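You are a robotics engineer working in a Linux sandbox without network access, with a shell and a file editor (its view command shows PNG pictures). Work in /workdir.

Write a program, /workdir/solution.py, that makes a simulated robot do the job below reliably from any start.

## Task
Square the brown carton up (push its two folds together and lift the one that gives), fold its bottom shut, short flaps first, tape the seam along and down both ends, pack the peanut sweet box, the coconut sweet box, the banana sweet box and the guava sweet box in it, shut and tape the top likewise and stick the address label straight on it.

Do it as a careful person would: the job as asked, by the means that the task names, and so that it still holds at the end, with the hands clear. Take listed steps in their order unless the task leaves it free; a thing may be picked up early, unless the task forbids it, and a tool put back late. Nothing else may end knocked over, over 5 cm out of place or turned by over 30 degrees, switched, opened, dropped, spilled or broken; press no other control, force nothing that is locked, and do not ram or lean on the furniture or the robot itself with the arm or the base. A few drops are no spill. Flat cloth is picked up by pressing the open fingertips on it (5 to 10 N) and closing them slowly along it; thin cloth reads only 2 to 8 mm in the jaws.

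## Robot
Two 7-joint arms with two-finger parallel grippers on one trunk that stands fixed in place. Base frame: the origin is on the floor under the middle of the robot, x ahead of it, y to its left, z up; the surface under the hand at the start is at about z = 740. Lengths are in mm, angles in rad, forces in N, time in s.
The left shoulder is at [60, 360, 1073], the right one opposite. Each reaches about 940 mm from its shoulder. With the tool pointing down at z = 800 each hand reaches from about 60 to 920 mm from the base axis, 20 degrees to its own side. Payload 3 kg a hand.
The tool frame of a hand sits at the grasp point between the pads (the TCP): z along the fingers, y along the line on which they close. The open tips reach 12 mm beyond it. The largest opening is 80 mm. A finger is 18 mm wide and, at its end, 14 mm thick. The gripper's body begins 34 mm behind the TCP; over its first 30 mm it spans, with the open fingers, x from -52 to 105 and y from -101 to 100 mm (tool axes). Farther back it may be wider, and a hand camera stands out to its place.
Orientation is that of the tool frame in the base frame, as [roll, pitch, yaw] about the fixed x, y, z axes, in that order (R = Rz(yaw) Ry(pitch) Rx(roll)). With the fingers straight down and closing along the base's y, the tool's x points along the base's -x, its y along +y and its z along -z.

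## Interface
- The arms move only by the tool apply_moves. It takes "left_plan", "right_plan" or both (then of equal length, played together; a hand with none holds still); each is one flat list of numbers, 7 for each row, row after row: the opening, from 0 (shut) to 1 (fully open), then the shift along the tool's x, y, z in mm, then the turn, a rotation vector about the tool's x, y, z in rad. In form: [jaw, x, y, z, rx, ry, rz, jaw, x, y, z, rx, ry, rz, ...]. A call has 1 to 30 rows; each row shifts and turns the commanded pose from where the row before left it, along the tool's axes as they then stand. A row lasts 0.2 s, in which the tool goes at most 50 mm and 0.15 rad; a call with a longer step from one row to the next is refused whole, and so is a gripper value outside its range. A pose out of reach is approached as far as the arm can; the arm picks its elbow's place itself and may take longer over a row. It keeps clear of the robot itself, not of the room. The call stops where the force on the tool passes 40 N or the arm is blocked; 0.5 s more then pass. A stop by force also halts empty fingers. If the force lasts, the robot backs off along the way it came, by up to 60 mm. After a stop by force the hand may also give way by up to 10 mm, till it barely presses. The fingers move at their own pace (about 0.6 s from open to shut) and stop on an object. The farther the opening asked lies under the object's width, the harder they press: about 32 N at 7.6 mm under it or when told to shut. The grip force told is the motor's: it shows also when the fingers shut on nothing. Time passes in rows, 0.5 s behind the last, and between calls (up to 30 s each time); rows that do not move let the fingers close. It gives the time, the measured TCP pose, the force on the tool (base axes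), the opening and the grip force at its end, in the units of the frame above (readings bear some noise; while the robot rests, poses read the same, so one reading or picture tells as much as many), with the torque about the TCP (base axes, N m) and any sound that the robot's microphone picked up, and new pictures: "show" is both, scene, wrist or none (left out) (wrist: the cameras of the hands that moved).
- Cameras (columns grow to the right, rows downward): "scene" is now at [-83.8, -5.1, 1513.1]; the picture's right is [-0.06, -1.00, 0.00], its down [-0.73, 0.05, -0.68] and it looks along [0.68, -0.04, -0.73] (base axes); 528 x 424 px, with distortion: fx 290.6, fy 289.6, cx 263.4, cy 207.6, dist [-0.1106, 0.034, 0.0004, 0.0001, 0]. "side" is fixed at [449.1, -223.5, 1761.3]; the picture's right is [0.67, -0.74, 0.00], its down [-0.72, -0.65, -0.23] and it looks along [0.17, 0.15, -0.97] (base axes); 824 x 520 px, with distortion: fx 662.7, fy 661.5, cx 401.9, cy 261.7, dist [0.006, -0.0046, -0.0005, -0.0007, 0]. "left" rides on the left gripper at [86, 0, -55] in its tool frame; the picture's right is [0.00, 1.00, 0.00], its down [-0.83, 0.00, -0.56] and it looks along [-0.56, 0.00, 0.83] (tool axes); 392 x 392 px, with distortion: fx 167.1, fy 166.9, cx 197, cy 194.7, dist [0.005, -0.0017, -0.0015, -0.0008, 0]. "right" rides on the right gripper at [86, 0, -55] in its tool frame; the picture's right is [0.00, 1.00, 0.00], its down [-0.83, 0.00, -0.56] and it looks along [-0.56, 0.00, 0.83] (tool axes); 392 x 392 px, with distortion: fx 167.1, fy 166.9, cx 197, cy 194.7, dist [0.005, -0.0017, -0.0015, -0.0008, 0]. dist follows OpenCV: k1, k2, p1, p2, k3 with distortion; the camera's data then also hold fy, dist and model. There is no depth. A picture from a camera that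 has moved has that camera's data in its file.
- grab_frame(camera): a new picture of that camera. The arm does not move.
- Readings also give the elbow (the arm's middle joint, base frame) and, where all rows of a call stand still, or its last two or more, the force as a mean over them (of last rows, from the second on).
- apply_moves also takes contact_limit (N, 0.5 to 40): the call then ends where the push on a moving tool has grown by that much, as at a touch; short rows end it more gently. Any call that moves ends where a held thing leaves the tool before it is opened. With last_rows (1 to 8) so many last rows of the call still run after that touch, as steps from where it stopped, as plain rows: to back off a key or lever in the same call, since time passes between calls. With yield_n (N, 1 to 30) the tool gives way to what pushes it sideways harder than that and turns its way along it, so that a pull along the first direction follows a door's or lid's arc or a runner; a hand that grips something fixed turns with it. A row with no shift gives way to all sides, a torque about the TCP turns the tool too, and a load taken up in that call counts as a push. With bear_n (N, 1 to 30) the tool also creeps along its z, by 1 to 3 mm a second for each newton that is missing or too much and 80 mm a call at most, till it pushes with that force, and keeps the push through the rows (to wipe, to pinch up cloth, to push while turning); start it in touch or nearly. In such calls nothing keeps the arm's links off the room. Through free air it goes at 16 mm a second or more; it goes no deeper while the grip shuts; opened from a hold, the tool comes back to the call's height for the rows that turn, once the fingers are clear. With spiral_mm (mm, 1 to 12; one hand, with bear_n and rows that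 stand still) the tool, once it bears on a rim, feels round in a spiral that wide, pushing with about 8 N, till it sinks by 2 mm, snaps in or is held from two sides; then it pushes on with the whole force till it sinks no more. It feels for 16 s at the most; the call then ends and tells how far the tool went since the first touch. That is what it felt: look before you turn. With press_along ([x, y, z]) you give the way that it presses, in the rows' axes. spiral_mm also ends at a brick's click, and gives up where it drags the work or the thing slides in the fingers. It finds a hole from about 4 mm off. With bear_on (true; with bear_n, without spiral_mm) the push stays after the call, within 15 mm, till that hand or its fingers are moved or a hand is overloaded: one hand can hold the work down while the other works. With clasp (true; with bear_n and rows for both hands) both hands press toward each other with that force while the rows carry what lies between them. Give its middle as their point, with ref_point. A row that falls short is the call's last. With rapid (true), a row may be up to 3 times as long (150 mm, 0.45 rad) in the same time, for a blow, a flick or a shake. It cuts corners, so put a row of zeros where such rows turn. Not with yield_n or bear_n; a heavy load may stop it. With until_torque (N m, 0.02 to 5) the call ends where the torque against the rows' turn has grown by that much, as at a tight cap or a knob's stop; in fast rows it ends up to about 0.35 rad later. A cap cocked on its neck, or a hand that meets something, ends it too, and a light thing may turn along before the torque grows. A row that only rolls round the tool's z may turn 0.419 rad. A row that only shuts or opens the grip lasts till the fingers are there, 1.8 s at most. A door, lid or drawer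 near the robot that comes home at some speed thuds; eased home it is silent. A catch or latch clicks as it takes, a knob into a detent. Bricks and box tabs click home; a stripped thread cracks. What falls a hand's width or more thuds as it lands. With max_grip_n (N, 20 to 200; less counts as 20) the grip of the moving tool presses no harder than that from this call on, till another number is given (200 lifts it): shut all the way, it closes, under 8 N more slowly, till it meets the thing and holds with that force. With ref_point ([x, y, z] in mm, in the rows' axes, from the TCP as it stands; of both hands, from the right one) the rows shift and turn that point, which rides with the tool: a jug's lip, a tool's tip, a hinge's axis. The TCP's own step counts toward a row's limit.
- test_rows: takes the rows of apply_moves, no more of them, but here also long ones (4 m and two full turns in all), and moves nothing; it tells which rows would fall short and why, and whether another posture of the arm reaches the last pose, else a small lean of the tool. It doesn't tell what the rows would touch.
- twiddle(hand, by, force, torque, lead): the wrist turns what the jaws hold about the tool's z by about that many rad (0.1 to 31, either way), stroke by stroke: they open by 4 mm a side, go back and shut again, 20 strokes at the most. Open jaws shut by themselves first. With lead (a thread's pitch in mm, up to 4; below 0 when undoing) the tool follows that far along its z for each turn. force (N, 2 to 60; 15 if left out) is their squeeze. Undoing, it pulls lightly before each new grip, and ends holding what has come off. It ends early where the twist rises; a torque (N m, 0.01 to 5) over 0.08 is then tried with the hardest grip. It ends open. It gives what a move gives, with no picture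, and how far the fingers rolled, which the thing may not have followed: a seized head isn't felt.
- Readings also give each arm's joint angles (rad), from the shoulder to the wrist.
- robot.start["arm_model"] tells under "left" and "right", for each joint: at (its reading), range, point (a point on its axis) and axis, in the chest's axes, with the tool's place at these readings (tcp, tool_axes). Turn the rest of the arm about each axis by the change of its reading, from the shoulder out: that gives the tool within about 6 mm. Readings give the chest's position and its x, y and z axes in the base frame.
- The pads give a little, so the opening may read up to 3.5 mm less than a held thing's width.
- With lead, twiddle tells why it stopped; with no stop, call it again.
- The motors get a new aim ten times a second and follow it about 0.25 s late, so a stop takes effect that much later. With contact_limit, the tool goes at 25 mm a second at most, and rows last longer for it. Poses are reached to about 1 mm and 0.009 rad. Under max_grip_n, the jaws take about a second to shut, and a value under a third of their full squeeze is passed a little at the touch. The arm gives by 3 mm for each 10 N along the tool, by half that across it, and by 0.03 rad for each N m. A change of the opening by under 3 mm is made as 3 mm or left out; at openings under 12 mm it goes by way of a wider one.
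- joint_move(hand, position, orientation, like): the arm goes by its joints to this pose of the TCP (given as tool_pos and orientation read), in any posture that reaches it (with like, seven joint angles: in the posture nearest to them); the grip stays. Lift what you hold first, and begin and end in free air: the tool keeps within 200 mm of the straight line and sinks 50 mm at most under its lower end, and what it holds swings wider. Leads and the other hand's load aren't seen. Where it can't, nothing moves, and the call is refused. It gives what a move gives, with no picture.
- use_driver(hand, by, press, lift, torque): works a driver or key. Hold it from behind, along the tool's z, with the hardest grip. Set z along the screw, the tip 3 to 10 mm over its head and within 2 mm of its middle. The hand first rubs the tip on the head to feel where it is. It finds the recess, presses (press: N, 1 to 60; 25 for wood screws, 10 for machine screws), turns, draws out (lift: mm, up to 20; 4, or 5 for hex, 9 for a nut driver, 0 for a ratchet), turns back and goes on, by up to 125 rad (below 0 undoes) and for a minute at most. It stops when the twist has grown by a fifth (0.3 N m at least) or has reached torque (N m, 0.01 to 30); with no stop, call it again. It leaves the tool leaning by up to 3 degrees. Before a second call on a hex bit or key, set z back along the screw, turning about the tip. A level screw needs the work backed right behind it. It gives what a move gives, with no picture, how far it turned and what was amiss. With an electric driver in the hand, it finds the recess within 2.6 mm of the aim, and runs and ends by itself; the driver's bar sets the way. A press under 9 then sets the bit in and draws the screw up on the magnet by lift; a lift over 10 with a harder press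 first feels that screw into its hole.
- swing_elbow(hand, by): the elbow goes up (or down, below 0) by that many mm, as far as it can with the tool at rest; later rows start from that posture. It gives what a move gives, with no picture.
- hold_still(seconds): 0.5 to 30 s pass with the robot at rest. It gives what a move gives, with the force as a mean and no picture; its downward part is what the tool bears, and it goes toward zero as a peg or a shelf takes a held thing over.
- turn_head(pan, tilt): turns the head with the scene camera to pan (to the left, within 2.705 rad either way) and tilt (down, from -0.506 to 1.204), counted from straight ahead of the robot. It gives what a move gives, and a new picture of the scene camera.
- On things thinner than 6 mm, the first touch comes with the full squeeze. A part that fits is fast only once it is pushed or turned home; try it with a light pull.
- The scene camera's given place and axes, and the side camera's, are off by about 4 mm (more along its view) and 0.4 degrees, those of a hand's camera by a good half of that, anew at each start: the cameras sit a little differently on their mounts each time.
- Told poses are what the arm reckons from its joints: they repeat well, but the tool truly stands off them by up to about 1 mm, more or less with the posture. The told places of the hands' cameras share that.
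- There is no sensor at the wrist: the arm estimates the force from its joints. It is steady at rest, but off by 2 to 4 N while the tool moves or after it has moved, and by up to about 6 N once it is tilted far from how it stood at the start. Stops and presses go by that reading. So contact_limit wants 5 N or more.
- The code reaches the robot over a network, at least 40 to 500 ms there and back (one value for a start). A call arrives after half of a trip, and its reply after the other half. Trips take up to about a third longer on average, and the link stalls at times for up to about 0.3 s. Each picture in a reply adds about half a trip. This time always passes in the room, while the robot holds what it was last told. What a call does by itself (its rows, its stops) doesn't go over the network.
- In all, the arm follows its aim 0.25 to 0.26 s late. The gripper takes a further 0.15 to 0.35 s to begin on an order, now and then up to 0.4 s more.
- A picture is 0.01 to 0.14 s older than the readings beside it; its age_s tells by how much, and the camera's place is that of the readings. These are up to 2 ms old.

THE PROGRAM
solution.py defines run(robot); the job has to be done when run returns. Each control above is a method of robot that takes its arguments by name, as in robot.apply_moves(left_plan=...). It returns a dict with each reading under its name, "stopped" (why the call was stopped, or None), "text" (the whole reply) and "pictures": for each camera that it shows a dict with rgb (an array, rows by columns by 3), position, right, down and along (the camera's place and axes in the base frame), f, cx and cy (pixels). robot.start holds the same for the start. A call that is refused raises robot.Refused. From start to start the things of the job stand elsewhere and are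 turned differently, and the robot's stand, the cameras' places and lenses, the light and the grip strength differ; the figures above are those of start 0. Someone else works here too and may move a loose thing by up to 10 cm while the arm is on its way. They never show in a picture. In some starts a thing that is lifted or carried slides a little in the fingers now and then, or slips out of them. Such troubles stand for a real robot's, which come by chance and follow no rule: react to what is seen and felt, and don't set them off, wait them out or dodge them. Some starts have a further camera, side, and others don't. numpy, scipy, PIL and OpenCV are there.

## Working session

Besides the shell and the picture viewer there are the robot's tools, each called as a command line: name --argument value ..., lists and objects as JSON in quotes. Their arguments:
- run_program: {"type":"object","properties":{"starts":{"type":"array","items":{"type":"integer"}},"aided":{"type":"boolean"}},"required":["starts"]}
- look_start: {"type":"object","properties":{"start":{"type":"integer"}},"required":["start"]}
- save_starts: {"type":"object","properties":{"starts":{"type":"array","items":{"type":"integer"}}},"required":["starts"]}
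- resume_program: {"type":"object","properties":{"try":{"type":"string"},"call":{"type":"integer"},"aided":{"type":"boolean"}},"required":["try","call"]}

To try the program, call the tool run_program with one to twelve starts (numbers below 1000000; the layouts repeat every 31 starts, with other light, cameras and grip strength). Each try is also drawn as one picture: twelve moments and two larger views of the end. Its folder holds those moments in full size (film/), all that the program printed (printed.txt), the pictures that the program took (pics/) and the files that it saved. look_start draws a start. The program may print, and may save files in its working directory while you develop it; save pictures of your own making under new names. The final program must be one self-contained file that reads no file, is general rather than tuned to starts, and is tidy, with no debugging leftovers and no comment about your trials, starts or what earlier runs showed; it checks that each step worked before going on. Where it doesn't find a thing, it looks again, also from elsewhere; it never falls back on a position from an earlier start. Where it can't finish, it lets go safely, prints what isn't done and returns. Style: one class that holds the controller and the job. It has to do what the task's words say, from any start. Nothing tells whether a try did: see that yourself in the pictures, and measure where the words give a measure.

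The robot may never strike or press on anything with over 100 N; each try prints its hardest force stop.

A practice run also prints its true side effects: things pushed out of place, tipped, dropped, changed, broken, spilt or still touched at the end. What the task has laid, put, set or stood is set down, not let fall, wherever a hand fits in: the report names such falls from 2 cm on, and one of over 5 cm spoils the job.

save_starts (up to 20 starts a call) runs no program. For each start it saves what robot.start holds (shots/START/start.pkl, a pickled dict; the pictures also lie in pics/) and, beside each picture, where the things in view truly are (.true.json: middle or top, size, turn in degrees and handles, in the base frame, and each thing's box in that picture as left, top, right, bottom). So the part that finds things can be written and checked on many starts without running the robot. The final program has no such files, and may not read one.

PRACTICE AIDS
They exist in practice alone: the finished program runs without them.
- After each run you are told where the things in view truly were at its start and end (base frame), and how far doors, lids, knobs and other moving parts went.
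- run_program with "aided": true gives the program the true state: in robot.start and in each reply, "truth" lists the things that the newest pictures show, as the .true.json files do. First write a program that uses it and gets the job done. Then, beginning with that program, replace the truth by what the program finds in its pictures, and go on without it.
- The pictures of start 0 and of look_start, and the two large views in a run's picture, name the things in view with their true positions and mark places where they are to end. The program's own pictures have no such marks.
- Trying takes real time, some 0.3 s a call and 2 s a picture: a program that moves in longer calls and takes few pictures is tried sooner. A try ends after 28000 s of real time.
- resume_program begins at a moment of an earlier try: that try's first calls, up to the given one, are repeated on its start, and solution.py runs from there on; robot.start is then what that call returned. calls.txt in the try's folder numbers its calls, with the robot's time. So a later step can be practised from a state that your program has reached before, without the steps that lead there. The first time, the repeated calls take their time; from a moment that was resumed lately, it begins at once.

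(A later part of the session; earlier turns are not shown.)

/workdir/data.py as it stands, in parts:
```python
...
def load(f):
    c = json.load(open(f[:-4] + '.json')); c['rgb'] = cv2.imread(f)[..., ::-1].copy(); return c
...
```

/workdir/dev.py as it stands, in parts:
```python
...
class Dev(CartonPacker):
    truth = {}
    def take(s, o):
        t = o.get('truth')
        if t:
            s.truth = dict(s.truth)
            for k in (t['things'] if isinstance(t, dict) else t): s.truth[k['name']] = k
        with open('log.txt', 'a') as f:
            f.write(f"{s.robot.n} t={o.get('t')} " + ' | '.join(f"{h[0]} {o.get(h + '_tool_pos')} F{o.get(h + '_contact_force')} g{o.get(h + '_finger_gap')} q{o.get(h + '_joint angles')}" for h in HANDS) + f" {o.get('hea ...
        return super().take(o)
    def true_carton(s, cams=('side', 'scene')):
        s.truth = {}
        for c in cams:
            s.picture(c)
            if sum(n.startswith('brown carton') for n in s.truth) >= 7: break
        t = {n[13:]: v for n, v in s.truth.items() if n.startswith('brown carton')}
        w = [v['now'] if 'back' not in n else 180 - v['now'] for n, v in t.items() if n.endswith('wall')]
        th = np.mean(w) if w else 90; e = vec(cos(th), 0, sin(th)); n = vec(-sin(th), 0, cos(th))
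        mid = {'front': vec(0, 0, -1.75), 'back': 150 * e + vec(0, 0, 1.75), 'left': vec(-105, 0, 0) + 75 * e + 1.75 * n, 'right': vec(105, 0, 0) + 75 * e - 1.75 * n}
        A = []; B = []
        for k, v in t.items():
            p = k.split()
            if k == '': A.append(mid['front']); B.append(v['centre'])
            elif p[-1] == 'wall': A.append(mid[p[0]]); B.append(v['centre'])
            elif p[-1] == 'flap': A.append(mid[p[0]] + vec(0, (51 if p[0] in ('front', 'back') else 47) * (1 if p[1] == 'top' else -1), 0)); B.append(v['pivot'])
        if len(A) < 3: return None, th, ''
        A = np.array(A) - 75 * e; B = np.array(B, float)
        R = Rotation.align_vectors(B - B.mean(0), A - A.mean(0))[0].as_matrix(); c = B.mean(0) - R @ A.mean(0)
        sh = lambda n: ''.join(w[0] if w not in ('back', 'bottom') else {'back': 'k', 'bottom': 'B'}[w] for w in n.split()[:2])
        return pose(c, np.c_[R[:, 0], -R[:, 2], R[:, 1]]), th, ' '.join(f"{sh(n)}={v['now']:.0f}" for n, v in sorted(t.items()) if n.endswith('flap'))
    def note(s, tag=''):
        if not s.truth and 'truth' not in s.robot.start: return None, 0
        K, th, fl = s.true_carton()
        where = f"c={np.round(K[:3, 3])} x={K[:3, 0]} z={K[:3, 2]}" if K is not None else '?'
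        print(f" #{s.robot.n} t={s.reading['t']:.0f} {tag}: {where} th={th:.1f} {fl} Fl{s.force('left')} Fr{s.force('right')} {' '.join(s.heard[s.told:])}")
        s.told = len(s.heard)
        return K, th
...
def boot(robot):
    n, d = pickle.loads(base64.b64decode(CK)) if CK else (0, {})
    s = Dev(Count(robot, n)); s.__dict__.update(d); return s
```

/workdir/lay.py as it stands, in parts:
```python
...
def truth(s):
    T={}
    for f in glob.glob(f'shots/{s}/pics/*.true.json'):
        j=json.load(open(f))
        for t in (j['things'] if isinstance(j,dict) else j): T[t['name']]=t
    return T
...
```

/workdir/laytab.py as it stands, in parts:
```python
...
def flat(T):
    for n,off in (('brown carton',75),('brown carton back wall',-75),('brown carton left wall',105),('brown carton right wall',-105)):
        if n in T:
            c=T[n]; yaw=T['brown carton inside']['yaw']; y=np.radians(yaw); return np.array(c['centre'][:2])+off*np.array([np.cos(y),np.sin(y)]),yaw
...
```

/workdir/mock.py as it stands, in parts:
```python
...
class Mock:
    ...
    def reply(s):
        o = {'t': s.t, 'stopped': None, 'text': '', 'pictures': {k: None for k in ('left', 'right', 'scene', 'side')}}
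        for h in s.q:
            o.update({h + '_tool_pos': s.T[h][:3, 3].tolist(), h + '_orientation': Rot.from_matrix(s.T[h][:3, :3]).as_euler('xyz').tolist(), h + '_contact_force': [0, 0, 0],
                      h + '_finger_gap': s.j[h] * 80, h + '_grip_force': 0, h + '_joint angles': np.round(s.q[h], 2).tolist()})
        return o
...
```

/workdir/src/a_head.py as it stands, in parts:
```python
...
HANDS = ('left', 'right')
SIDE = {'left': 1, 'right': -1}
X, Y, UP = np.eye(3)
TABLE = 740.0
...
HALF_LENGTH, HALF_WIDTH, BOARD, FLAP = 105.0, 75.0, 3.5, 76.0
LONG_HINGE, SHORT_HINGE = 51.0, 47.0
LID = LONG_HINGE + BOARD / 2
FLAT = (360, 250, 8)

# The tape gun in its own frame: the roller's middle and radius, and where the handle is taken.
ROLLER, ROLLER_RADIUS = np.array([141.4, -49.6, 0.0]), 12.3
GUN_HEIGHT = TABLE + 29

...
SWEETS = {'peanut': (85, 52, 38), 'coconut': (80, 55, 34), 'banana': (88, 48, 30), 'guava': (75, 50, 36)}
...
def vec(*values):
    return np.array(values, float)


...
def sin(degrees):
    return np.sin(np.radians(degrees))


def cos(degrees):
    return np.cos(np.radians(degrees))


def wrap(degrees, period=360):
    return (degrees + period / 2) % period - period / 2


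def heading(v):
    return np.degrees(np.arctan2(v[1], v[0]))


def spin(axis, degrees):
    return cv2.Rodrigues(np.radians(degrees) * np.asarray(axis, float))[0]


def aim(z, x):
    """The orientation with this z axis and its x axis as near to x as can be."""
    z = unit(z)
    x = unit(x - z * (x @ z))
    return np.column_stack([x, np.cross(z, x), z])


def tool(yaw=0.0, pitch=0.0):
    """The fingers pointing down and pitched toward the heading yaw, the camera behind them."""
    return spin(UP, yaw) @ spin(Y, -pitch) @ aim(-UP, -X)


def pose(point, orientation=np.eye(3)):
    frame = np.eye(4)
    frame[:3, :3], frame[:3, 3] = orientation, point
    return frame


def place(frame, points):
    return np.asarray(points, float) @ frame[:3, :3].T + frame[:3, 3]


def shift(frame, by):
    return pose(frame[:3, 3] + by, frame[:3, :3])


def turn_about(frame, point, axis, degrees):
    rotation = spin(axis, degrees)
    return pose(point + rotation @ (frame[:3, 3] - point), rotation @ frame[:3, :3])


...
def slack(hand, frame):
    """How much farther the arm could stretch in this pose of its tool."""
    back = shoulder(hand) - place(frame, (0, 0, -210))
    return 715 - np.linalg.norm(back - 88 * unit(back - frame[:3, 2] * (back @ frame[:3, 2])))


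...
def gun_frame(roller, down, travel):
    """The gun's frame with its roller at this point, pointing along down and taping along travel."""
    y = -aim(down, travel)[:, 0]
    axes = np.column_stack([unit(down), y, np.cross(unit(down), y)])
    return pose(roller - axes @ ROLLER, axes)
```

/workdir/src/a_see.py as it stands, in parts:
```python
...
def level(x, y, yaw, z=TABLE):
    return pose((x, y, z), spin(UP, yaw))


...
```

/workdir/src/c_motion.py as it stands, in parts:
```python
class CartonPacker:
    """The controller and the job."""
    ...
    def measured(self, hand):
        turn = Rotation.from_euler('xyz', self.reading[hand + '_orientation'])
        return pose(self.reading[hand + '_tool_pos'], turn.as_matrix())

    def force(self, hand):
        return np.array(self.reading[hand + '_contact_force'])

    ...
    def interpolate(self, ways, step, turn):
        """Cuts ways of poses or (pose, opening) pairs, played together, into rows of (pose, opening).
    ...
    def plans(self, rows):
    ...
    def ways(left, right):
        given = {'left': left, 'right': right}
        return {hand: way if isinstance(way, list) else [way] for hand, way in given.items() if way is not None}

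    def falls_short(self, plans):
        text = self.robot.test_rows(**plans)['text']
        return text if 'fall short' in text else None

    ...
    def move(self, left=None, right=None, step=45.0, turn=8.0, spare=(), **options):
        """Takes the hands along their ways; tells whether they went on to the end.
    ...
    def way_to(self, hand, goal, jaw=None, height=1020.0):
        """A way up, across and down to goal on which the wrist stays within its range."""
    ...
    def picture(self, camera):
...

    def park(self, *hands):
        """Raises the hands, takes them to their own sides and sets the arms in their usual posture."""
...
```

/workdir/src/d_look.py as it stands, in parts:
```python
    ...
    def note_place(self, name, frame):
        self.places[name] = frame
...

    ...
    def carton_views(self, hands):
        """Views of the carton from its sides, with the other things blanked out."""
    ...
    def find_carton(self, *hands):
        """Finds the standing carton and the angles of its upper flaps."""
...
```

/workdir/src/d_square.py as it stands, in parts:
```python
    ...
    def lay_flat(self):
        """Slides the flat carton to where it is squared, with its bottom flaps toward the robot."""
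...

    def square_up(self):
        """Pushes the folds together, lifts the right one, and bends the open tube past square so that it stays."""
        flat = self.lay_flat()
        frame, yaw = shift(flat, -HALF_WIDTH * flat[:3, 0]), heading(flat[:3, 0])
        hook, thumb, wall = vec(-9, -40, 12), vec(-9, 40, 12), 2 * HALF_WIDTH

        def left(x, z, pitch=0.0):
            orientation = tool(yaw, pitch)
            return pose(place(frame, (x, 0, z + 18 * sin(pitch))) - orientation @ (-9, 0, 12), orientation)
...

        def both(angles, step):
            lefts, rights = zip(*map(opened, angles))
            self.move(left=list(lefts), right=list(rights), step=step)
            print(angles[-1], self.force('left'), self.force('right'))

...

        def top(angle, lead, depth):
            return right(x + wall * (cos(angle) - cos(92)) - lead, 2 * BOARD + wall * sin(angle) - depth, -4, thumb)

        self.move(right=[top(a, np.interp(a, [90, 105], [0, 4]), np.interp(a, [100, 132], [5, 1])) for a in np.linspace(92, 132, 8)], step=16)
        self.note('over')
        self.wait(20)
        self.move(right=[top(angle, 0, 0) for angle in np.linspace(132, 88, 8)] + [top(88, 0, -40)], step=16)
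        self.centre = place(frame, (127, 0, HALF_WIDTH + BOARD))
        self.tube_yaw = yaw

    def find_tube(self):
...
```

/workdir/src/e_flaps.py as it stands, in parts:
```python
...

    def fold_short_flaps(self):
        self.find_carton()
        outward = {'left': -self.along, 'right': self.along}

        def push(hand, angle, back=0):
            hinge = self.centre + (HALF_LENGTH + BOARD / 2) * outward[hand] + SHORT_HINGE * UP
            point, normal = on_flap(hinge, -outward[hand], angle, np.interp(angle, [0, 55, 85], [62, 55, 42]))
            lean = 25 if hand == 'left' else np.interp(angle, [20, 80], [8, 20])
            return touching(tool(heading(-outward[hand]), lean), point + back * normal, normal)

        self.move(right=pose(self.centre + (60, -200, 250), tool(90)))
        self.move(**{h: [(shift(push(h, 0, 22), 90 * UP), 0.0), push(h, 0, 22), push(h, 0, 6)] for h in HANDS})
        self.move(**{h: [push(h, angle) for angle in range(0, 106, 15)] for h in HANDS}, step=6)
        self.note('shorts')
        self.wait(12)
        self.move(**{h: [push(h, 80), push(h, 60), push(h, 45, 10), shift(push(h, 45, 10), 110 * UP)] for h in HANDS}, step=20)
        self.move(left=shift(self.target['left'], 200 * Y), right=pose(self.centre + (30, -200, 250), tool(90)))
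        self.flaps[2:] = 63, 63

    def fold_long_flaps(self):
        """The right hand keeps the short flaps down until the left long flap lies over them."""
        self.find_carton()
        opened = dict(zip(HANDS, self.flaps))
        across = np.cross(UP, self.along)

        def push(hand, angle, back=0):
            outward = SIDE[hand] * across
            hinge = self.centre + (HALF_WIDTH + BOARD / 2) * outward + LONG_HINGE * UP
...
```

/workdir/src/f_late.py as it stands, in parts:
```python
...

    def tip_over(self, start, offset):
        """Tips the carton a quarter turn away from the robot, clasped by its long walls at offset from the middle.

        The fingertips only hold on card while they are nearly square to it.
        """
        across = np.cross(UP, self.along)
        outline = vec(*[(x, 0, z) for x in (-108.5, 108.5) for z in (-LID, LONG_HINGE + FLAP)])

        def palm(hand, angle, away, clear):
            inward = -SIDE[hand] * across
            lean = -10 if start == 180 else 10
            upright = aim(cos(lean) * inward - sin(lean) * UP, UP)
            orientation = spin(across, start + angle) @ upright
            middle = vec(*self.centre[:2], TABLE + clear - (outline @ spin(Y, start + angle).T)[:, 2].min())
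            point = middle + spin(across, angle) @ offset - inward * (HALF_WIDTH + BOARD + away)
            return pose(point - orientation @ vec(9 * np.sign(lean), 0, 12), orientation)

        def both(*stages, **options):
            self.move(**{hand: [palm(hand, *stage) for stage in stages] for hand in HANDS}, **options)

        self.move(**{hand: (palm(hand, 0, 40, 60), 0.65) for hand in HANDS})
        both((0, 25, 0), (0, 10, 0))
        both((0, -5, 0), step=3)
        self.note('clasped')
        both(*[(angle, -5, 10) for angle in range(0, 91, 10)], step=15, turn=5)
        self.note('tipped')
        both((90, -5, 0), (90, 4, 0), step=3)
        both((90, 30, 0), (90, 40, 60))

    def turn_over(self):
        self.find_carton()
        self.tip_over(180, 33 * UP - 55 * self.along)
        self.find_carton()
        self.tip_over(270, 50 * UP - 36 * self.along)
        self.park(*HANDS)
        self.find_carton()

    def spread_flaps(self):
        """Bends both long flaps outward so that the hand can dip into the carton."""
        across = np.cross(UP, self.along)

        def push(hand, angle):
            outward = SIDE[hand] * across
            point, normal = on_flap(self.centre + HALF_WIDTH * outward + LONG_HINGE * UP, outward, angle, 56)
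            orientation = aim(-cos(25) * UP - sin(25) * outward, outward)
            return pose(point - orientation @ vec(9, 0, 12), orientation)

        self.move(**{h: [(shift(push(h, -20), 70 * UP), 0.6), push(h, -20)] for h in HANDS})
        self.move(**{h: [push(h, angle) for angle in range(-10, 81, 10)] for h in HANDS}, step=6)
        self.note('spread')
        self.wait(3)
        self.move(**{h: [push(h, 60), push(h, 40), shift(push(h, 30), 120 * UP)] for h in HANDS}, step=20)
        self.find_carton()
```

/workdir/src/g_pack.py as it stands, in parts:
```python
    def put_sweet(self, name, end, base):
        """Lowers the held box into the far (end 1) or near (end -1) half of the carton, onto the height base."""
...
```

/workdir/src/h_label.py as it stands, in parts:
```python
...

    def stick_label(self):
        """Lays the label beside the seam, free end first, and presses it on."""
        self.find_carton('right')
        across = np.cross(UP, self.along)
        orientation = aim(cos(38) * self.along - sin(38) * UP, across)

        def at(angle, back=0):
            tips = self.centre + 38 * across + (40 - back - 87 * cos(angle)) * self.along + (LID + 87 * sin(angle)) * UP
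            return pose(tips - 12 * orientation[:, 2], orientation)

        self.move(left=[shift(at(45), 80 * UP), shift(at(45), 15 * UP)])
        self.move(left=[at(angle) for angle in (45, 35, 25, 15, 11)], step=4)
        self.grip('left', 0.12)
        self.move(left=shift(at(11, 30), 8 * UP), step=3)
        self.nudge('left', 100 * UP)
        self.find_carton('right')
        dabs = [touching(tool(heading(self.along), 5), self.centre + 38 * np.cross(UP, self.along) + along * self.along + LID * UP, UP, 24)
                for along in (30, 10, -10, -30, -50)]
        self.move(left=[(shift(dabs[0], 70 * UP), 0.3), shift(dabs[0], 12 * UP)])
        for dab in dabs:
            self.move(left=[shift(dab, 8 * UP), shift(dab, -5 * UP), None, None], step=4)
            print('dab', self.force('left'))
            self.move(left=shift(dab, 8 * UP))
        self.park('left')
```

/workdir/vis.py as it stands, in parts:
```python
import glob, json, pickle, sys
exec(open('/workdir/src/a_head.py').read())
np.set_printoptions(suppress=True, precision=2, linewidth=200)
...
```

```bash
cd /workdir; python3 - <<'E'
import re
p='src/d_square.py'; s=open(p).read()
old=s[s.index("    def square_up(self):"):s.index("        def both(angles, step):")]
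new='''    def squaring_poses(self, flat):
        """Functions that give the hands' poses for squaring up the flat carton, in the frame of its lower long wall."""
        frame, yaw, wall = shift(flat, -HALF_WIDTH * flat[:3, 0]), heading(flat[:3, 0]), 2 * HALF_WIDTH

        def left(x, z, pitch=0.0):
            orientation = tool(yaw, pitch)
            return pose(place(frame, (x, 0, z + 18 * sin(pitch))) - orientation @ (-9, 0, 12), orientation)

        def right(x, z, tilt=15, finger=HOOK):
            orientation = spin(frame[:3, 0], -tilt) @ tool(yaw + 135)
            return pose(place(frame, (x, 20 if finger is HOOK else -36, z)) - orientation @ finger, orientation)

        def opened(angle):
            """Both hands with the short walls at angle; the left one keeps its body off the rising wall."""
            squeeze, carry = np.interp(angle, [10, 25, 40], [14, 1, 0]), np.interp(angle, [25, 65], [0, CARRY])
            pitch = np.interp(angle, [35, 65], [0, 22])
            body = place(np.linalg.inv(frame) @ left(-HALF_LENGTH, 1, pitch), self.hand_points)
            body = body[body[:, 2] < wall]
            depth = ((body[:, 0] + HALF_LENGTH) * sin(angle) - (body[:, 2] - BOARD) * cos(angle) + BOARD).max() / sin(angle)
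            return (left(-HALF_LENGTH - max(0, depth) * (angle > 45) + squeeze + carry, np.interp(angle, [15, 25], [1, 3]), pitch),
                    right(HALF_LENGTH + wall * cos(angle) + BOARD * sin(angle) - squeeze + carry, max(4, wall * sin(angle) - 5)))

        return frame, left, right, opened

    def square_up(self):
        """Pushes the folds together, lifts the right one, and bends the open tube past square so that it stays."""
        frame, left, right, opened = self.squaring_poses(self.lay_flat())
        wall = 2 * HALF_WIDTH

'''
s=s.replace(old,new).replace("thumb","THUMB").replace("place(frame, (127, 0, HALF_WIDTH + BOARD))","place(frame, (CARRY, 0, HALF_WIDTH + BOARD))").replace("self.tube_yaw = yaw\n","self.tube_yaw = heading(frame[:3, 0])\n")
open(p,'w').write(s)
p='src/a_head.py'; s=open(p).read()
s=s.replace("FLAT = (360, 250, 8)\n","""FLAT = (360, 250, 8)

# Squaring up: the fingertips that lift the fold and press on the tube, and how far the carton slides to the right.
HOOK, THUMB, CARRY = np.array([-9, -40, 12]), np.array([-9, 40, 12]), 127
""")
open(p,'w').write(s)

p='src/f_late.py'; s=open(p).read()
old=s[s.index("    def tip_over"):s.index("    def spread_flaps")]
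new='''    def tip_over(self, start, offset):
        """Tips the carton a quarter turn toward the robot, clasped by its long walls at offset from the middle.

        The fingertips only hold on card while they are nearly square to it.
        """
        across = np.cross(UP, self.along)
        outline = vec(*[(x, 0, z) for x in (-108.5, 108.5) for z in (-LID, LONG_HINGE + FLAP)])

        def palm(hand, angle, away, clear):
            inward = -SIDE[hand] * across
            lean = -10 if start == 180 else 10
            upright = aim(cos(lean) * inward - sin(lean) * UP, UP)
            orientation = spin(across, start - angle) @ upright
            middle = vec(*self.centre[:2], TABLE + clear - (outline @ spin(Y, start - angle).T)[:, 2].min())
            point = middle + spin(across, -angle) @ offset - inward * (HALF_WIDTH + BOARD + away)
            return pose(point - orientation @ vec(9 * np.sign(lean), 0, 12), orientation)

        def both(*stages, **options):
            self.move(**{hand: [palm(hand, *stage) for stage in stages] for hand in HANDS}, **options)

        self.move(**{hand: (palm(hand, 0, 40, 60), 0.65) for hand in HANDS})
        both((0, 25, 0), (0, 10, 0))
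        both((0, -5, 0), step=3)
        self.note('clasped')
        both(*[(angle, -5, 10) for angle in range(0, 91, 10)], step=15, turn=5)
        self.note('tipped')
        both((90, -5, 0), (90, 4, 0), step=3)
        both((90, 30, 0), (90, 40, 60))

    def turn_over(self):
        self.find_carton()
        self.tip_over(180, 33 * UP + 55 * self.along)
        self.tip_over(90, 50 * UP + 36 * self.along)
        self.park(*HANDS)
        self.centre[2], self.flaps = TABLE + LID, [10, 10, 0, 0]
        self.find_carton()

'''
s=s.replace(old,new).replace("shift(push(h, 30), 120 * UP)] for h in HANDS}, step=20)\n        self.find_carton()\n","shift(push(h, 30), 120 * UP)] for h in HANDS}, step=20)\n        self.flaps[:2] = -55, -55\n        self.find_carton()\n\n")
open(p,'w').write(s)
E
cat > sim.py <<'E'
"""kinematic dry runs of src/*.py with truth for perception: exec(open('sim.py').read())"""
import glob, pickle, sys, time, builtins
exec(''.join(open(f).read() for f in sorted(glob.glob('/workdir/src/*.py'))))
np.set_printoptions(suppress=True, precision=1, linewidth=200)
from mock import Mock
import kin
LAY = pickle.load(open('/workdir/layouts.pkl', 'rb'))
say = builtins.print
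def print(*a): pass
class Sim(CartonPacker):
    told = 0; match = 1
    def __init__(s, lay=None, verbose=False):
        super().__init__(Mock(verbose=verbose)); s.true = {}; s.lay = lay
        if lay:
            s.true = {n: level(*lay[n], TABLE + SWEETS[n][2] / 2) for n in SWEETS}
            s.true.update(flat=level(*lay['flat']), gun=level(*lay['gun'], GUN_HEIGHT), label=level(*lay['label'], TABLE + 75))
    def note(s, *a): pass
    gun_note = sweets = feel_roller = calibrate = note
    def view(s, cam): return SimpleNamespace(matrix=np.zeros((3, 4)), seen=np.zeros((9, 9), np.uint8))
    def find_surroundings(s, view):
        s.edge, s.left_edge = s.lay['edge'], max(330, max(s.lay[n][1] for n in SWEETS) + 70)
        board = pose((s.lay['poster'] - 96 - 25, -280, TABLE), spin(Y, 24))
        s.things['poster'] = (shift(board, board[:3, :3] @ (40, 0, 150)), (80, 680, 310))
    def recognise(s, name, views): s.note_place(name, s.true[name]); return True
    def fit_carton(s, hands, shape, yaw, angles): s.carton_views(hands); return yaw, list(angles)
    def drag(s, way, *a): super().drag(way, *a); s.true['flat'] = way[-1]
    def slide(s, hand, name, touch, goal): super().slide(hand, name, touch, goal); s.true[name] = goal @ np.linalg.inv(touch) @ s.true[name]
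    def set_aside(s, name, goal): super().set_aside(name, goal); s.true[name] = goal
    def tried(s, *steps):
        n = len(s.robot.bad)
        try:
            for st in steps: getattr(s, st)()
        except Trouble as e: return f'{st}: {e}'
        bad = s.robot.bad[n:]
        return ' '.join(sorted({f'{h[0]}:{f}:{w:.2f}' for h, f, w in bad if w == max(b[2] for b in bad if b[:2] == (h, f)) and w > .02}))
E
sed -i "s/h + '_joint angles': np.round(s.q\[h\], 2).tolist()})/h + '_joint angles': np.round(s.q[h], 2).tolist(), h + '_elbow': [0, 0, 1400]})/" mock.py
cat > /tmp/m1.py <<'E'
import os; os.chdir('/workdir'); import sys; sys.path.insert(0,'.')
exec(open('sim.py').read())
for tx in (520,560,600,640):
  for ty in (-130,-200,-270,-340,-400):
    s=Sim(); s.centre=vec(tx,ty,818.5); s.tube_yaw=-90; s.spot=(max(tx,560),max(ty,-230))
    say(tx,ty,s.tried('stand_up'))
E
time python3 /tmp/m1.py
```

```text
520 -130 r:stand_up:0.03
520 -200 r:stand_up:0.26
520 -270 r:stand_up:0.50
520 -340 r:grip:1.52 r:stand_up:2.55
520 -400 r:grip:0.25 r:stand_up:0.70
560 -130 
560 -200 r:stand_up:0.11
560 -270 r:stand_up:0.26
560 -340 r:grip:0.10 r:stand_up:0.29
560 -400 r:grip:0.31 r:stand_up:0.37
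600 -130 
600 -200 
600 -270 r:stand_up:0.07
600 -340 r:grip:0.13 r:stand_up:0.13
600 -400 r:grip:0.44 r:stand_up:0.44
640 -130 
640 -200 
640 -270 
640 -340 r:grip:0.12 r:stand_up:0.13
640 -400 r:grip:0.40 r:stand_up:0.84
real	0m4.708s
user	0m4.317s
sys	0m0.182s
```

```bash
cd /workdir; cat > aid.py <<'E'
def sweets(s):
    if 'truth' not in s.robot.start and not s.truth: return
    s.truth = {}; s.picture('left')
    print('   ', [(n[:3], np.round(np.array(t['centre']) - s.centre * [1, 1, 0]).tolist(), t['yaw'], t.get('tilt')) for n, t in s.truth.items() if 'sweet' in n and np.linalg.norm(np.array(t['centre']) - s.centre) < 150])
Dev.sweets = sweets
def _gun_note(s, tag):
    if 'truth' not in s.robot.start and not s.truth: return
    s.truth = {}; s.picture('right'); t = s.truth.get('red tape gun')
    if not t: return print(tag, 'gun unseen')
    G = np.linalg.inv(s.measured('right') @ np.linalg.inv(s.in_gun)); c, h = place(G, t['centre']), place(G, t['handles'][0])
    print('  gun', tag, 'centre', np.round(c, 1), 'handle', np.round(h, 1), 'droop %.1f' % np.degrees(np.arctan2(h[2] - c[2], c[0] - h[0])), s.force('right'))
Dev.gun_note = _gun_note
def _recognise(s, name, views):
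    ok = CartonPacker.recognise(s, name, views)
    t = s.truth.get({'gun': 'red tape gun', 'label': 'address label'}.get(name, name + ' sweet box'))
    f = s.places.get(name, np.eye(4))
    print('  see', name, ok, '%.2f' % s.match, f[:2, 3], '%.1f' % heading(f[:3, 0]), 'err %s %.1f' % (f[:2, 3] - t['centre'][:2], wrap(heading(f[:3, 0]) - t['yaw'], 90)) if t else '')
    return ok
Dev.recognise = _recognise
def _fit_carton(s, *a):
    try:
        r = CartonPacker.fit_carton(s, *a)
    finally:
        K, th, fl = s.true_carton(()) if s.truth else (None, 0, '')
        print(f'  #{s.robot.n} carton {s.match:.2f}', s.centre, end=' ')
    print('yaw %.1f' % r[0], np.round(r[1]), f'| err {s.centre - K[:3, 3]} {wrap(r[0] - heading(K[:3, 0]), 180):.1f} th={th:.0f} {fl}' if K is not None else '')
    return r
Dev.fit_carton = _fit_carton
E
python3 - <<'E'
p='/workdir/dev.py'; s=open(p).read()
s=s.replace("""        s.truth = {}
        for c in cams:""","""        if cams: s.truth = {}
        for c in cams:""").replace("""    def take(s, o):
        t = o.get('truth')""","""    def carton_views(s, hands):
        s.truth = {}
        return super().carton_views(hands)
    def take(s, o):
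        t = o.get('truth')""").replace("if not s.truth and 'truth' not in s.robot.start: return None, 0","if 'truth' not in s.robot.start: return None, 0")
open(p,'w').write(s)
E
cat > exp/g1.py <<'E'

def run(robot):
    s = boot(robot); s.park(*HANDS); import re
    for psi, pit in ((25, 22), (40, 22), (0, 22), (-25, 22)):
      for tx in (520, 560, 600, 640):
        out = []
        for ty in (-130, -200, -270, -340, -420):
            c = vec(tx, ty, 818.5); tube = level(tx, ty, -90, 818.5)
            def pinch(frame, hinge, inward):
                return frame @ pose(hinge - 66 * inward, aim(cos(psi) * inward + sin(psi) * X, sin(psi) * -inward + cos(psi) * X))
            grasp = pinch(tube, vec(0, -LONG_HINGE, HALF_WIDTH + 1.5), cos(pit) * Y - sin(pit) * UP); axis, back = -tube[:3, 0], -tube[:3, 1]
            way = s.way_to('right', shift(grasp, 28 * back + 45 * UP), 1.0) + [grasp]
            way += [shift(turn_about(grasp, c, axis, turn), np.interp(turn, [0, 15, 45], [0, 45, 75]) * UP) for turn in (15, 45, 70)]
            spot = vec(max(tx, 560), max(ty, -230), 867)
            down = pinch(level(*spot[:2], 180, 867), vec(0, HALF_WIDTH + BOARD / 2, LONG_HINGE), -UP)
            way += [shift(turn_about(down, spot, UP, turn), 20 * UP) for turn in (60, 30, 0)]
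            t = s.falls_short(s.plans(s.interpolate(s.ways(None, way), 2000, 179)))
            out.append('ok' if not t else ','.join(re.findall(r'ows? ([\d, to]+)', t))[:14])
            if t and tx == 560 and ty == -340: last = t
        print(psi, tx, out)
    print(last)
E
./mk exp/g1.py
```

```text
(no output)
```

run_program --starts '[22]'

```text
start 22: the program ran to its end; ended at 9 s after 82 calls; force stops 0; side effects: none; picture: runs/080_start22/film.png
truly, at the start (base frame, mm): brown carton middle [556.0, -105.0, 742.0], turned -90.0 degrees; peanut sweet box middle [448.0, 73.0, 759.0], turned -55.0 degrees; brown carton inside top [512.0, -105.0, 818.0], turned -90.0 degrees; coconut sweet box middle [478.0, 246.0, 757.0], turned -126.0 degrees; banana sweet box middle [556.0, 143.0, 755.0], turned -169.0 degrees; guava sweet box middle [770.0, 1.0, 758.0], turned 15.0 degrees; address label middle [713.0, 110.0, 815.0], turned -90.0 degrees; brown carton back top flap middle [644.0, -256.0, 751.0], turned to 0.0 degrees (shut 90.0, open 0.0); brown carton back wall middle [555.0, -255.0, 751.0], turned to 178.0 degrees (shut 90.0, open 0.0); label feeder middle [746.0, 110.0, 777.0], turned -90.0 degrees; brown carton back bottom flap middle [466.0, -255.0, 751.0], turned to 0.0 degrees (shut 90.0, open 0.0); brown carton front top flap middle [645.0, -106.0, 742.0], turned to 0.0 degrees (shut 90.0, open 0.0); brown carton left top flap middle [641.0, -76.0, 748.0], turned to 0.0 degrees (shut 90.0, open 0.0); brown carton left wall middle [556.0, -75.0, 748.0], turned to 2.0 degrees (shut 90.0, open 0.0); brown carton front bottom flap middle [467.0, -105.0, 742.0], turned to 0.0 degrees (shut 90.0, open 0.0); red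 tape gun middle [614.0, -566.0, 769.0], turned 10.0 degrees
truly, at the end (base frame, mm): brown carton middle [556.0, -105.0, 742.0], turned -90.0 degrees; peanut sweet box middle [448.0, 73.0, 759.0], turned -55.0 degrees; brown carton inside top [512.0, -105.0, 818.0], turned -90.0 degrees; coconut sweet box middle [478.0, 246.0, 757.0], turned -126.0 degrees; banana sweet box middle [556.0, 143.0, 755.0], turned -169.0 degrees; guava sweet box middle [770.0, 1.0, 758.0], turned 15.0 degrees; address label middle [713.0, 110.0, 815.0], turned -90.0 degrees; red tape gun middle [614.0, -566.0, 769.0], turned 10.0 degrees; brown carton back bottom flap middle [466.0, -255.0, 751.0], turned to 0.0 degrees (shut 90.0, open 0.0); brown carton back wall middle [555.0, -255.0, 751.0], turned to 178.0 degrees (shut 90.0, open 0.0); brown carton back top flap middle [644.0, -256.0, 751.0], turned to 0.0 degrees (shut 90.0, open 0.0)
truly, parts that move: brown carton back top flap turns from 90 (shut) to 0 (open) degrees: 0 at the start, 0 to 0 on the way, 0 at the end; brown carton back wall turns from 90 (shut) to 0 (open) degrees: 178 at the start, 178 to 178 on the way, 178 at the end; brown carton back bottom flap turns from 90 (shut) to 0 (open) degrees: 0 at the start, 0 to 0 on the way, 0 at the end; brown carton front top flap turns from 90 (shut) to 0 (open) degrees: 0 at the start, 0 to 0 on the way, 0 at the end; brown carton left top flap turns from 90 (shut) to 0 (open) degrees: 0 at the start, 0 to 0 on the way, 0 at the end; brown carton left wall turns from 90 (shut) to 0 (open) degrees: 2 at the start, 2 to 2 on the way, 2 at the end; brown carton front bottom flap turns from 90 (shut) to 0 (open) degrees: 0 at the start, 0 to 0 on the way, 0 at the end
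25 520 ['ok', 'ok', '2, 3, 4, 5 ,2', '2, 3, 4, 5 ,2', '2, 3, 4, 5 ,2']
25 560 ['ok', 'ok', 'ok', 'ok', 'ok']
25 600 ['ok', 'ok', 'ok', 'ok', 'ok']
25 640 ['ok', 'ok', 'ok', 'ok', 'ok']
40 520 ['ok', 'ok', 'ok', '2, 3, 4 ,2', '2, 3, 4, 5 ,2']
40 560 ['ok', 'ok', 'ok', 'ok', 'ok']
40 600 ['ok', 'ok', 'ok', 'ok', 'ok']
40 640 ['ok', 'ok', 'ok', 'ok', 'ok']
0 520 ['ok', '2, 3, 4, 5 ,2', '2, 3, 4, 5, 6 ', '2, 3, 4, 5, 6 ', '2, 3, 4, 5, 6 ']
0 560 ['ok', 'ok', '6 ,6', '3, 4, 6 ,3', '3, 4, 5, 6, 7,']
0 600 ['ok', 'ok', 'ok', '4 ,4', '4 ,4']
0 640 ['ok', 'ok', 'ok', '4 ,4', '4 ,4']
-25 520 ['5, 7, 8, 9, 10', '3, 4, 5, 6, 7 ', '3, 4, 5, 6 ,3', '3, 4, 5, 6, 7 ', '3, 4, 5, 6 ,3']
-25 560 ['4, 5, 8, 9, 10', '4, 5 ,4', '3, 4, 5 ,3', '3, 4, 5 ,3', '3, 4, 5 ,3']
-25 600 ['4, 5, 6, 7, 8,', '4, 5 ,4', 'ok', 'ok', 'ok']
-25 640 ['4, 5 ,4', '5 ,5', 'ok', 'ok', 'ok']
right hand would fall short: row 3, 4, 5 (row 3: joint 4, 7 at its end (1 is at the shoulder); short by 7.0 mm and 0.157 rad; another posture of the arm reaches the last pose)
```

```bash
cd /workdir
cat > /tmp/m2.py <<'E'
import os; os.chdir('/workdir'); import sys; sys.path.insert(0,'.')
exec(open('sim.py').read())
for cx in (560,600,645):
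  for cy in (-100,-170,-240,-300):
    s=Sim(); s.centre=vec(cx,cy,867); s.along=X; s.flaps=[0]*4
    s.true['gun']=level(cx+100,cy-350,10,GUN_HEIGHT); s.note_place('gun',s.true['gun']); s.loose=[]
    out=[]
    for st in ('fold_short_flaps','fold_long_flaps','tape','turn_over','spread_flaps','put','fold_short_flaps','fold_long_flaps','tape','stick_label'):
        if st=='put':
            s.put=lambda:[s.put_sweet('peanut',1,747),s.put_sweet('coconut',-1,747),s.put_sweet('banana',1,785),s.put_sweet('guava',-1,781),s.park('left')]
        r=s.tried(st)
        if r: out.append(st[:10]+'> '+r)
    say(cx,cy,out)
E
time python3 /tmp/m2.py
```

```text
560 -100 ['turn_over> l:both:1.69 l:park:3.25 r:both:1.74 r:park:3.08']
560 -170 ['turn_over> l:both:1.54 l:park:3.25 r:both:1.69 r:park:3.09']
560 -240 ['turn_over> l:both:1.40 l:park:3.25 r:both:1.29 r:park:1.94', 'put> l:put_sweet:0.05']
560 -300 ['turn_over> l:both:1.28 l:park:3.25 r:both:1.32 r:park:1.94', 'put> l:grip:0.67 l:park:0.05 l:put_sweet:1.48', 'stick_labe> l:stick_label:0.02']
600 -100 ['turn_over> l:both:1.61 l:park:3.25 r:both:1.66 r:park:3.07']
600 -170 ['turn_over> l:both:1.50 l:park:3.25 r:both:1.64 r:park:3.09']
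600 -240 ['tape> r:go:3.70 r:grip:2.03 r:nudge:2.04 r:park:2.21 r:put_gun_back:3.42 r:run_tape:3.58 r:take_gun:0.78', 'turn_over> l:both:1.37 l:park:3.25 r:both:1.24 r:park:1.94', 'put> l:grip:0.46 l:put_sweet:0.92', 'tape> r:go:3.29 r:grip:0.72 r:nudge:0.76 r:park:2.56 r:put_gun_back:2.66 r:run_tape:0.14 r:take_gun:0.51']
600 -300 ['tape> l:hold_seam:0.09 r:put_gun_back:0.89 r:take_gun:0.91', 'turn_over> l:both:1.27 l:park:3.25 r:both:1.27 r:park:1.94', 'put> l:grip:1.19 l:park:0.20 l:put_sweet:1.50', 'tape> r:put_gun_back:0.70 r:take_gun:0.84', 'stick_labe> l:stick_label:0.60']
645 -100 ['fold_short> r:fold_short_flaps:0.09', 'tape> r:grip:0.64 r:nudge:0.90 r:park:1.92 r:put_gun_back:0.64 r:take_gun:0.34', 'turn_over> l:both:1.53 l:park:3.25 r:both:1.59 r:park:3.06', 'fold_short> r:fold_short_flaps:1.75', 'fold_long_> r:carton_views:1.95 r:come:1.62 r:fold_long_flaps:1.91', 'tape> r:carton_views:1.95 r:grip:0.64 r:nudge:0.90 r:park:1.99 r:put_gun_back:0.67 r:take_gun:0.73']
645 -170 ['fold_short> r:fold_short_flaps:1.88', 'fold_long_> r:carton_views:1.88 r:come:1.77 r:fold_long_flaps:1.88', 'tape> r:carton_views:1.88 r:park:1.96 r:put_gun_back:0.41 r:take_gun:0.68', 'turn_over> l:both:1.45 l:park:3.25 r:both:1.11 r:park:1.94', 'put> l:grip:0.71 l:park:1.94 l:put_sweet:1.50', 'tape> r:put_gun_back:0.49 r:take_gun:1.13']
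645 -240 ['tape> r:put_gun_back:1.42 r:take_gun:1.02', 'turn_over> l:both:1.34 l:park:3.25 r:both:1.17 r:park:1.94', 'put> l:grip:1.03 l:park:1.94 l:put_sweet:1.50', 'tape> r:put_gun_back:1.44 r:take_gun:1.52', 'stick_labe> l:stick_label:0.54']
645 -300 ['tape> l:grip:0.12 l:hold_seam:0.60 l:park:1.94 l:run_tape:1.73 r:go:3.44 r:grip:2.19 r:nudge:2.29 r:park:2.58 r:put_gun_back:3.40 r:run_tape:3.61 r:take_gun:1.98', 'turn_over> l:both:1.25 l:park:3.24 r:both:1.20 r:park:1.94', 'put> l:grip:1.21 l:park:1.15 l:put_sweet:1.61', 'tape> l:grip:0.10 l:hold_seam:0.87 l:park:1.94 l:run_tape:1.52 r:go:0.04 r:put_gun_back:2.44 r:take_gun:1.58', 'stick_labe> l:park:1.94 l:stick_label:1.04']
real	1m6.134s
user	1m5.086s
sys	0m0.120s
```

```bash
cd /workdir; cat > exp/g2.py <<'E'

def run(robot):
    s = boot(robot); s.park(*HANDS); import re
    end = 108.5
    for pit in (-20, -10, 0, 10):
      in_gun = pose((-40, -17.5, 7), tool(0, pit))
      for cx in (530, 555, 580, 610, 645):
        out = []
        for cy in (-80, -150, -220):
          o = ''
          for cz in (867, 793):
            c = vec(cx, cy, cz)
            def at(along, up, tilt):
                return gun_frame(c + along * X + (LID + up) * UP, -sin(tilt) * X - cos(tilt) * UP, sin(tilt) * UP - cos(tilt) * X) @ in_gun
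            way = [level(cx + 100, -600, 10, 769) @ pose((0, 0, 0)) @ in_gun, gun_frame(vec(cx + 100, -440, 782), -UP, -X) @ in_gun, gun_frame(vec(cx + 100, -440, cz + 92), -UP, -X) @ in_gun]
            way[0] = pose((600, -600, 790), way[0][:3, :3])
            way += [at(*a) for a in ((end + 35, 50, 0), (end + 25, -48, 0), (end, 10, 0), (45, 7, 0), (-30, 7, -15), (-end, 6, -45), (-end - 11, -1, -50), (-end - 4, -48, -50), (-end - 25, -48, -50), (-end - 28, 10, -45), (-end, 90, -30))]
            t = s.falls_short(s.plans(s.interpolate(s.ways(None, way), 2000, 179)))
            o += ('ok' if not t else re.findall(r'ows? ([\d, to]+)', t)[0].replace(' ', '')[:12]) + '/'
            if t: last = t
          out.append(o)
        print(pit, cx, *out)
    print(last)
E
./mk exp/g2.py
```

```text
(no output)
```

run_program --starts '[22]'

```text
start 22: the program ran to its end; ended at 13 s after 122 calls; force stops 0; side effects: none; picture: runs/081_start22/film.png
truly, at the start (base frame, mm): brown carton middle [556.0, -105.0, 742.0], turned -90.0 degrees; peanut sweet box middle [448.0, 73.0, 759.0], turned -55.0 degrees; brown carton inside top [512.0, -105.0, 818.0], turned -90.0 degrees; coconut sweet box middle [478.0, 246.0, 757.0], turned -126.0 degrees; banana sweet box middle [556.0, 143.0, 755.0], turned -169.0 degrees; guava sweet box middle [770.0, 1.0, 758.0], turned 15.0 degrees; address label middle [713.0, 110.0, 815.0], turned -90.0 degrees; brown carton back top flap middle [644.0, -256.0, 751.0], turned to 0.0 degrees (shut 90.0, open 0.0); brown carton back wall middle [555.0, -255.0, 751.0], turned to 178.0 degrees (shut 90.0, open 0.0); label feeder middle [746.0, 110.0, 777.0], turned -90.0 degrees; brown carton back bottom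 flap middle [466.0, -255.0, 751.0], turned to 0.0 degrees (shut 90.0, open 0.0); brown carton front top flap middle [645.0, -106.0, 742.0], turned to 0.0 degrees (shut 90.0, open 0.0); brown carton left top flap middle [641.0, -76.0, 748.0], turned to 0.0 degrees (shut 90.0, open 0.0); brown carton left wall middle [556.0, -75.0, 748.0], turned to 2.0 degrees (shut 90.0, open 0.0); brown carton front bottom flap middle [467.0, -105.0, 742.0], turned to 0.0 degrees (shut 90.0, open 0.0); red tape gun middle [614.0, -566.0, 769.0], turned 10.0 degrees
truly, at the end (base frame, mm): brown carton middle [556.0, -105.0, 742.0], turned -90.0 degrees; peanut sweet box middle [448.0, 73.0, 759.0], turned -55.0 degrees; brown carton inside top [512.0, -105.0, 818.0], turned -90.0 degrees; coconut sweet box middle [478.0, 246.0, 757.0], turned -126.0 degrees; banana sweet box middle [556.0, 143.0, 755.0], turned -169.0 degrees; guava sweet box middle [770.0, 1.0, 758.0], turned 15.0 degrees; address label middle [713.0, 110.0, 815.0], turned -90.0 degrees; red tape gun middle [614.0, -566.0, 769.0], turned 10.0 degrees; brown carton back bottom flap middle [466.0, -255.0, 751.0], turned to 0.0 degrees (shut 90.0, open 0.0); brown carton back wall middle [555.0, -255.0, 751.0], turned to 178.0 degrees (shut 90.0, open 0.0); brown carton back top flap middle [644.0, -256.0, 751.0], turned to 0.0 degrees (shut 90.0, open 0.0)
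truly, parts that move: brown carton back top flap turns from 90 (shut) to 0 (open) degrees: 0 at the start, 0 to 0 on the way, 0 at the end; brown carton back wall turns from 90 (shut) to 0 (open) degrees: 178 at the start, 178 to 178 on the way, 178 at the end; brown carton back bottom flap turns from 90 (shut) to 0 (open) degrees: 0 at the start, 0 to 0 on the way, 0 at the end; brown carton front top flap turns from 90 (shut) to 0 (open) degrees: 0 at the start, 0 to 0 on the way, 0 at the end; brown carton left top flap turns from 90 (shut) to 0 (open) degrees: 0 at the start, 0 to 0 on the way, 0 at the end; brown carton left wall turns from 90 (shut) to 0 (open) degrees: 2 at the start, 2 to 2 on the way, 2 at the end; brown carton front bottom flap turns from 90 (shut) to 0 (open) degrees: 0 at the start, 0 to 0 on the way, 0 at the end
-20 530 ok/ok/ ok/ok/ ok/ok/
-20 555 9,10/9,10/ 9,10/9,10/ 9,10/9,10/
-20 580 9,10,11,12/9,10,11,12/ 9,10,11,12/9,10,11,12/ 9,10,11,12/9,10,11,12/
-20 610 10,11,12/10,11,12/ 10,11,12/10,11,12/ 10,11,12,13/10,11,12,13,/
-20 645 10,11,12,13,/10,11,12,13,/ 10,11,12,13,/10,11,12,13,/ 10,11,12,13,/10,11,12,13,/
-10 530 ok/ok/ ok/ok/ ok/ok/
-10 555 ok/ok/ ok/ok/ ok/ok/
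-10 580 ok/ok/ ok/ok/ ok/ok/
-10 610 10,11/10,11/ 10,11/10,11/ 10,11/10,11/
-10 645 11,12,13/11,12,13/ 11,12,13/11,12,13/ 11,12,13/11,12,13/
0 530 17,19,20/ok/ 17,18,19,20/17,20,21/ 19,20/ok/
0 555 ok/ok/ 20,21/ok/ ok/ok/
0 580 ok/ok/ ok/ok/ ok/ok/
0 610 ok/ok/ ok/ok/ ok/ok/
0 645 11/11/ 11/11/ 11/11/
10 530 ok/ok/ 16,17,18,19,/16,17,18,19,/ 16,17,18,19,/16,17,18,19,/
10 555 ok/ok/ 18,19,20,21/18,20,21,22/ 18,19,20,21/18,20,21/
10 580 ok/ok/ 20,21/ok/ ok/ok/
10 610 ok/ok/ ok/ok/ ok/ok/
10 645 ok/ok/ ok/ok/ ok/ok/
right hand would fall short: row 20, 21 (row 20: joint 4 at its end (1 is at the shoulder); short by 12.0 mm and 0.0 rad; another posture of the arm reaches the last pose)
```

```bash
cd /workdir; cat > /tmp/m3.py <<'E'
import os; os.chdir('/workdir'); import sys; sys.path.insert(0,'.')
exec(open('sim.py').read())
np.set_printoptions(precision=2)
for pit in (-20,0):
  in_gun = pose((-40, -17.5, 7), tool(0, pit))
  for p in ((560,-440,782),(620,-440,782),(680,-440,782),(740,-440,782),(620,-350,782),(680,-350,782),(620,-440,960),(680,-440,960),(700,-200,870),(790,-100,870)):
    s=Sim(); s.park('right')
    s.move(right=[pose((600,-600,900),(level(0,0,10)@in_gun)[:3,:3]),gun_frame(vec(*p),-UP,-X)@in_gun])
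    say(pit,p,s.robot.q['right'],[round(b[2],2) for b in s.robot.bad], round(slack('right',s.target['right'])))
say(kin.ARM['right'].lo,kin.ARM['right'].hi)
E
python3 /tmp/m3.py
```

```text
-20 (560, -440, 782) [-0.64  0.81  0.08  1.73  1.26  2.13  0.63] [] 158
-20 (620, -440, 782) [-0.67  0.95  0.2   1.52  1.29  2.06  0.76] [] 109
-20 (680, -440, 782) [-1.16  1.58  1.23  1.3   0.45  1.57  1.21] [np.float64(0.19)] 58
-20 (740, -440, 782) [-0.87  1.7   1.31  0.82  0.41  1.71  1.33] [np.float64(0.55)] 6
-20 (620, -350, 782) [-0.56  0.85  0.22  1.69  1.36  1.96  0.68] [] 146
-20 (680, -350, 782) [-0.59  1.01  0.34  1.43  1.33  1.88  0.81] [] 93
-20 (620, -440, 960) [-0.67  0.6   0.19  1.64  1.47  2.12  0.99] [] 137
-20 (680, -440, 960) [-2.07 -1.71  2.84  0.12  2.84 -0.56 -3.63] [np.float64(3.91)] 84
-20 (700, -200, 870) [-0.4   0.8   0.39  1.58  1.54  1.7   0.83] [] 122
-20 (790, -100, 870) [-0.51  1.53  1.34  1.09  0.64  1.13  1.18] [np.float64(0.04)] 33
0 (560, -440, 782) [-0.55  0.64  0.    1.81  1.13  1.91  0.62] [] 171
0 (620, -440, 782) [-0.55  0.77  0.07  1.59  1.17  1.89  0.73] [] 121
0 (680, -440, 782) [-0.56  0.94  0.14  1.31  1.18  1.87  0.87] [] 69
0 (740, -440, 782) [-0.9   1.45  1.11  0.95  0.37  1.61  1.27] [np.float64(0.01)] 16
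0 (620, -350, 782) [-0.46  0.67  0.12  1.76  1.24  1.76  0.69] [] 161
0 (680, -350, 782) [-0.46  0.83  0.17  1.51  1.24  1.73  0.81] [] 106
0 (620, -440, 960) [-0.53  0.5   0.02  1.6   1.29  2.    0.98] [] 127
0 (680, -440, 960) [-0.56  0.68  0.12  1.33  1.3   1.95  1.1 ] [] 74
0 (700, -200, 870) [-0.29  0.65  0.25  1.61  1.4   1.54  0.91] [] 128
0 (790, -100, 870) [-0.14  0.98  0.37  1.09  1.33  1.37  1.12] [] 39
[-2.86 -1.73 -2.86  0.1  -2.86 -0.58 -3.65] [2.86 1.73 2.86 3.04 2.86 3.12 2.08]
```

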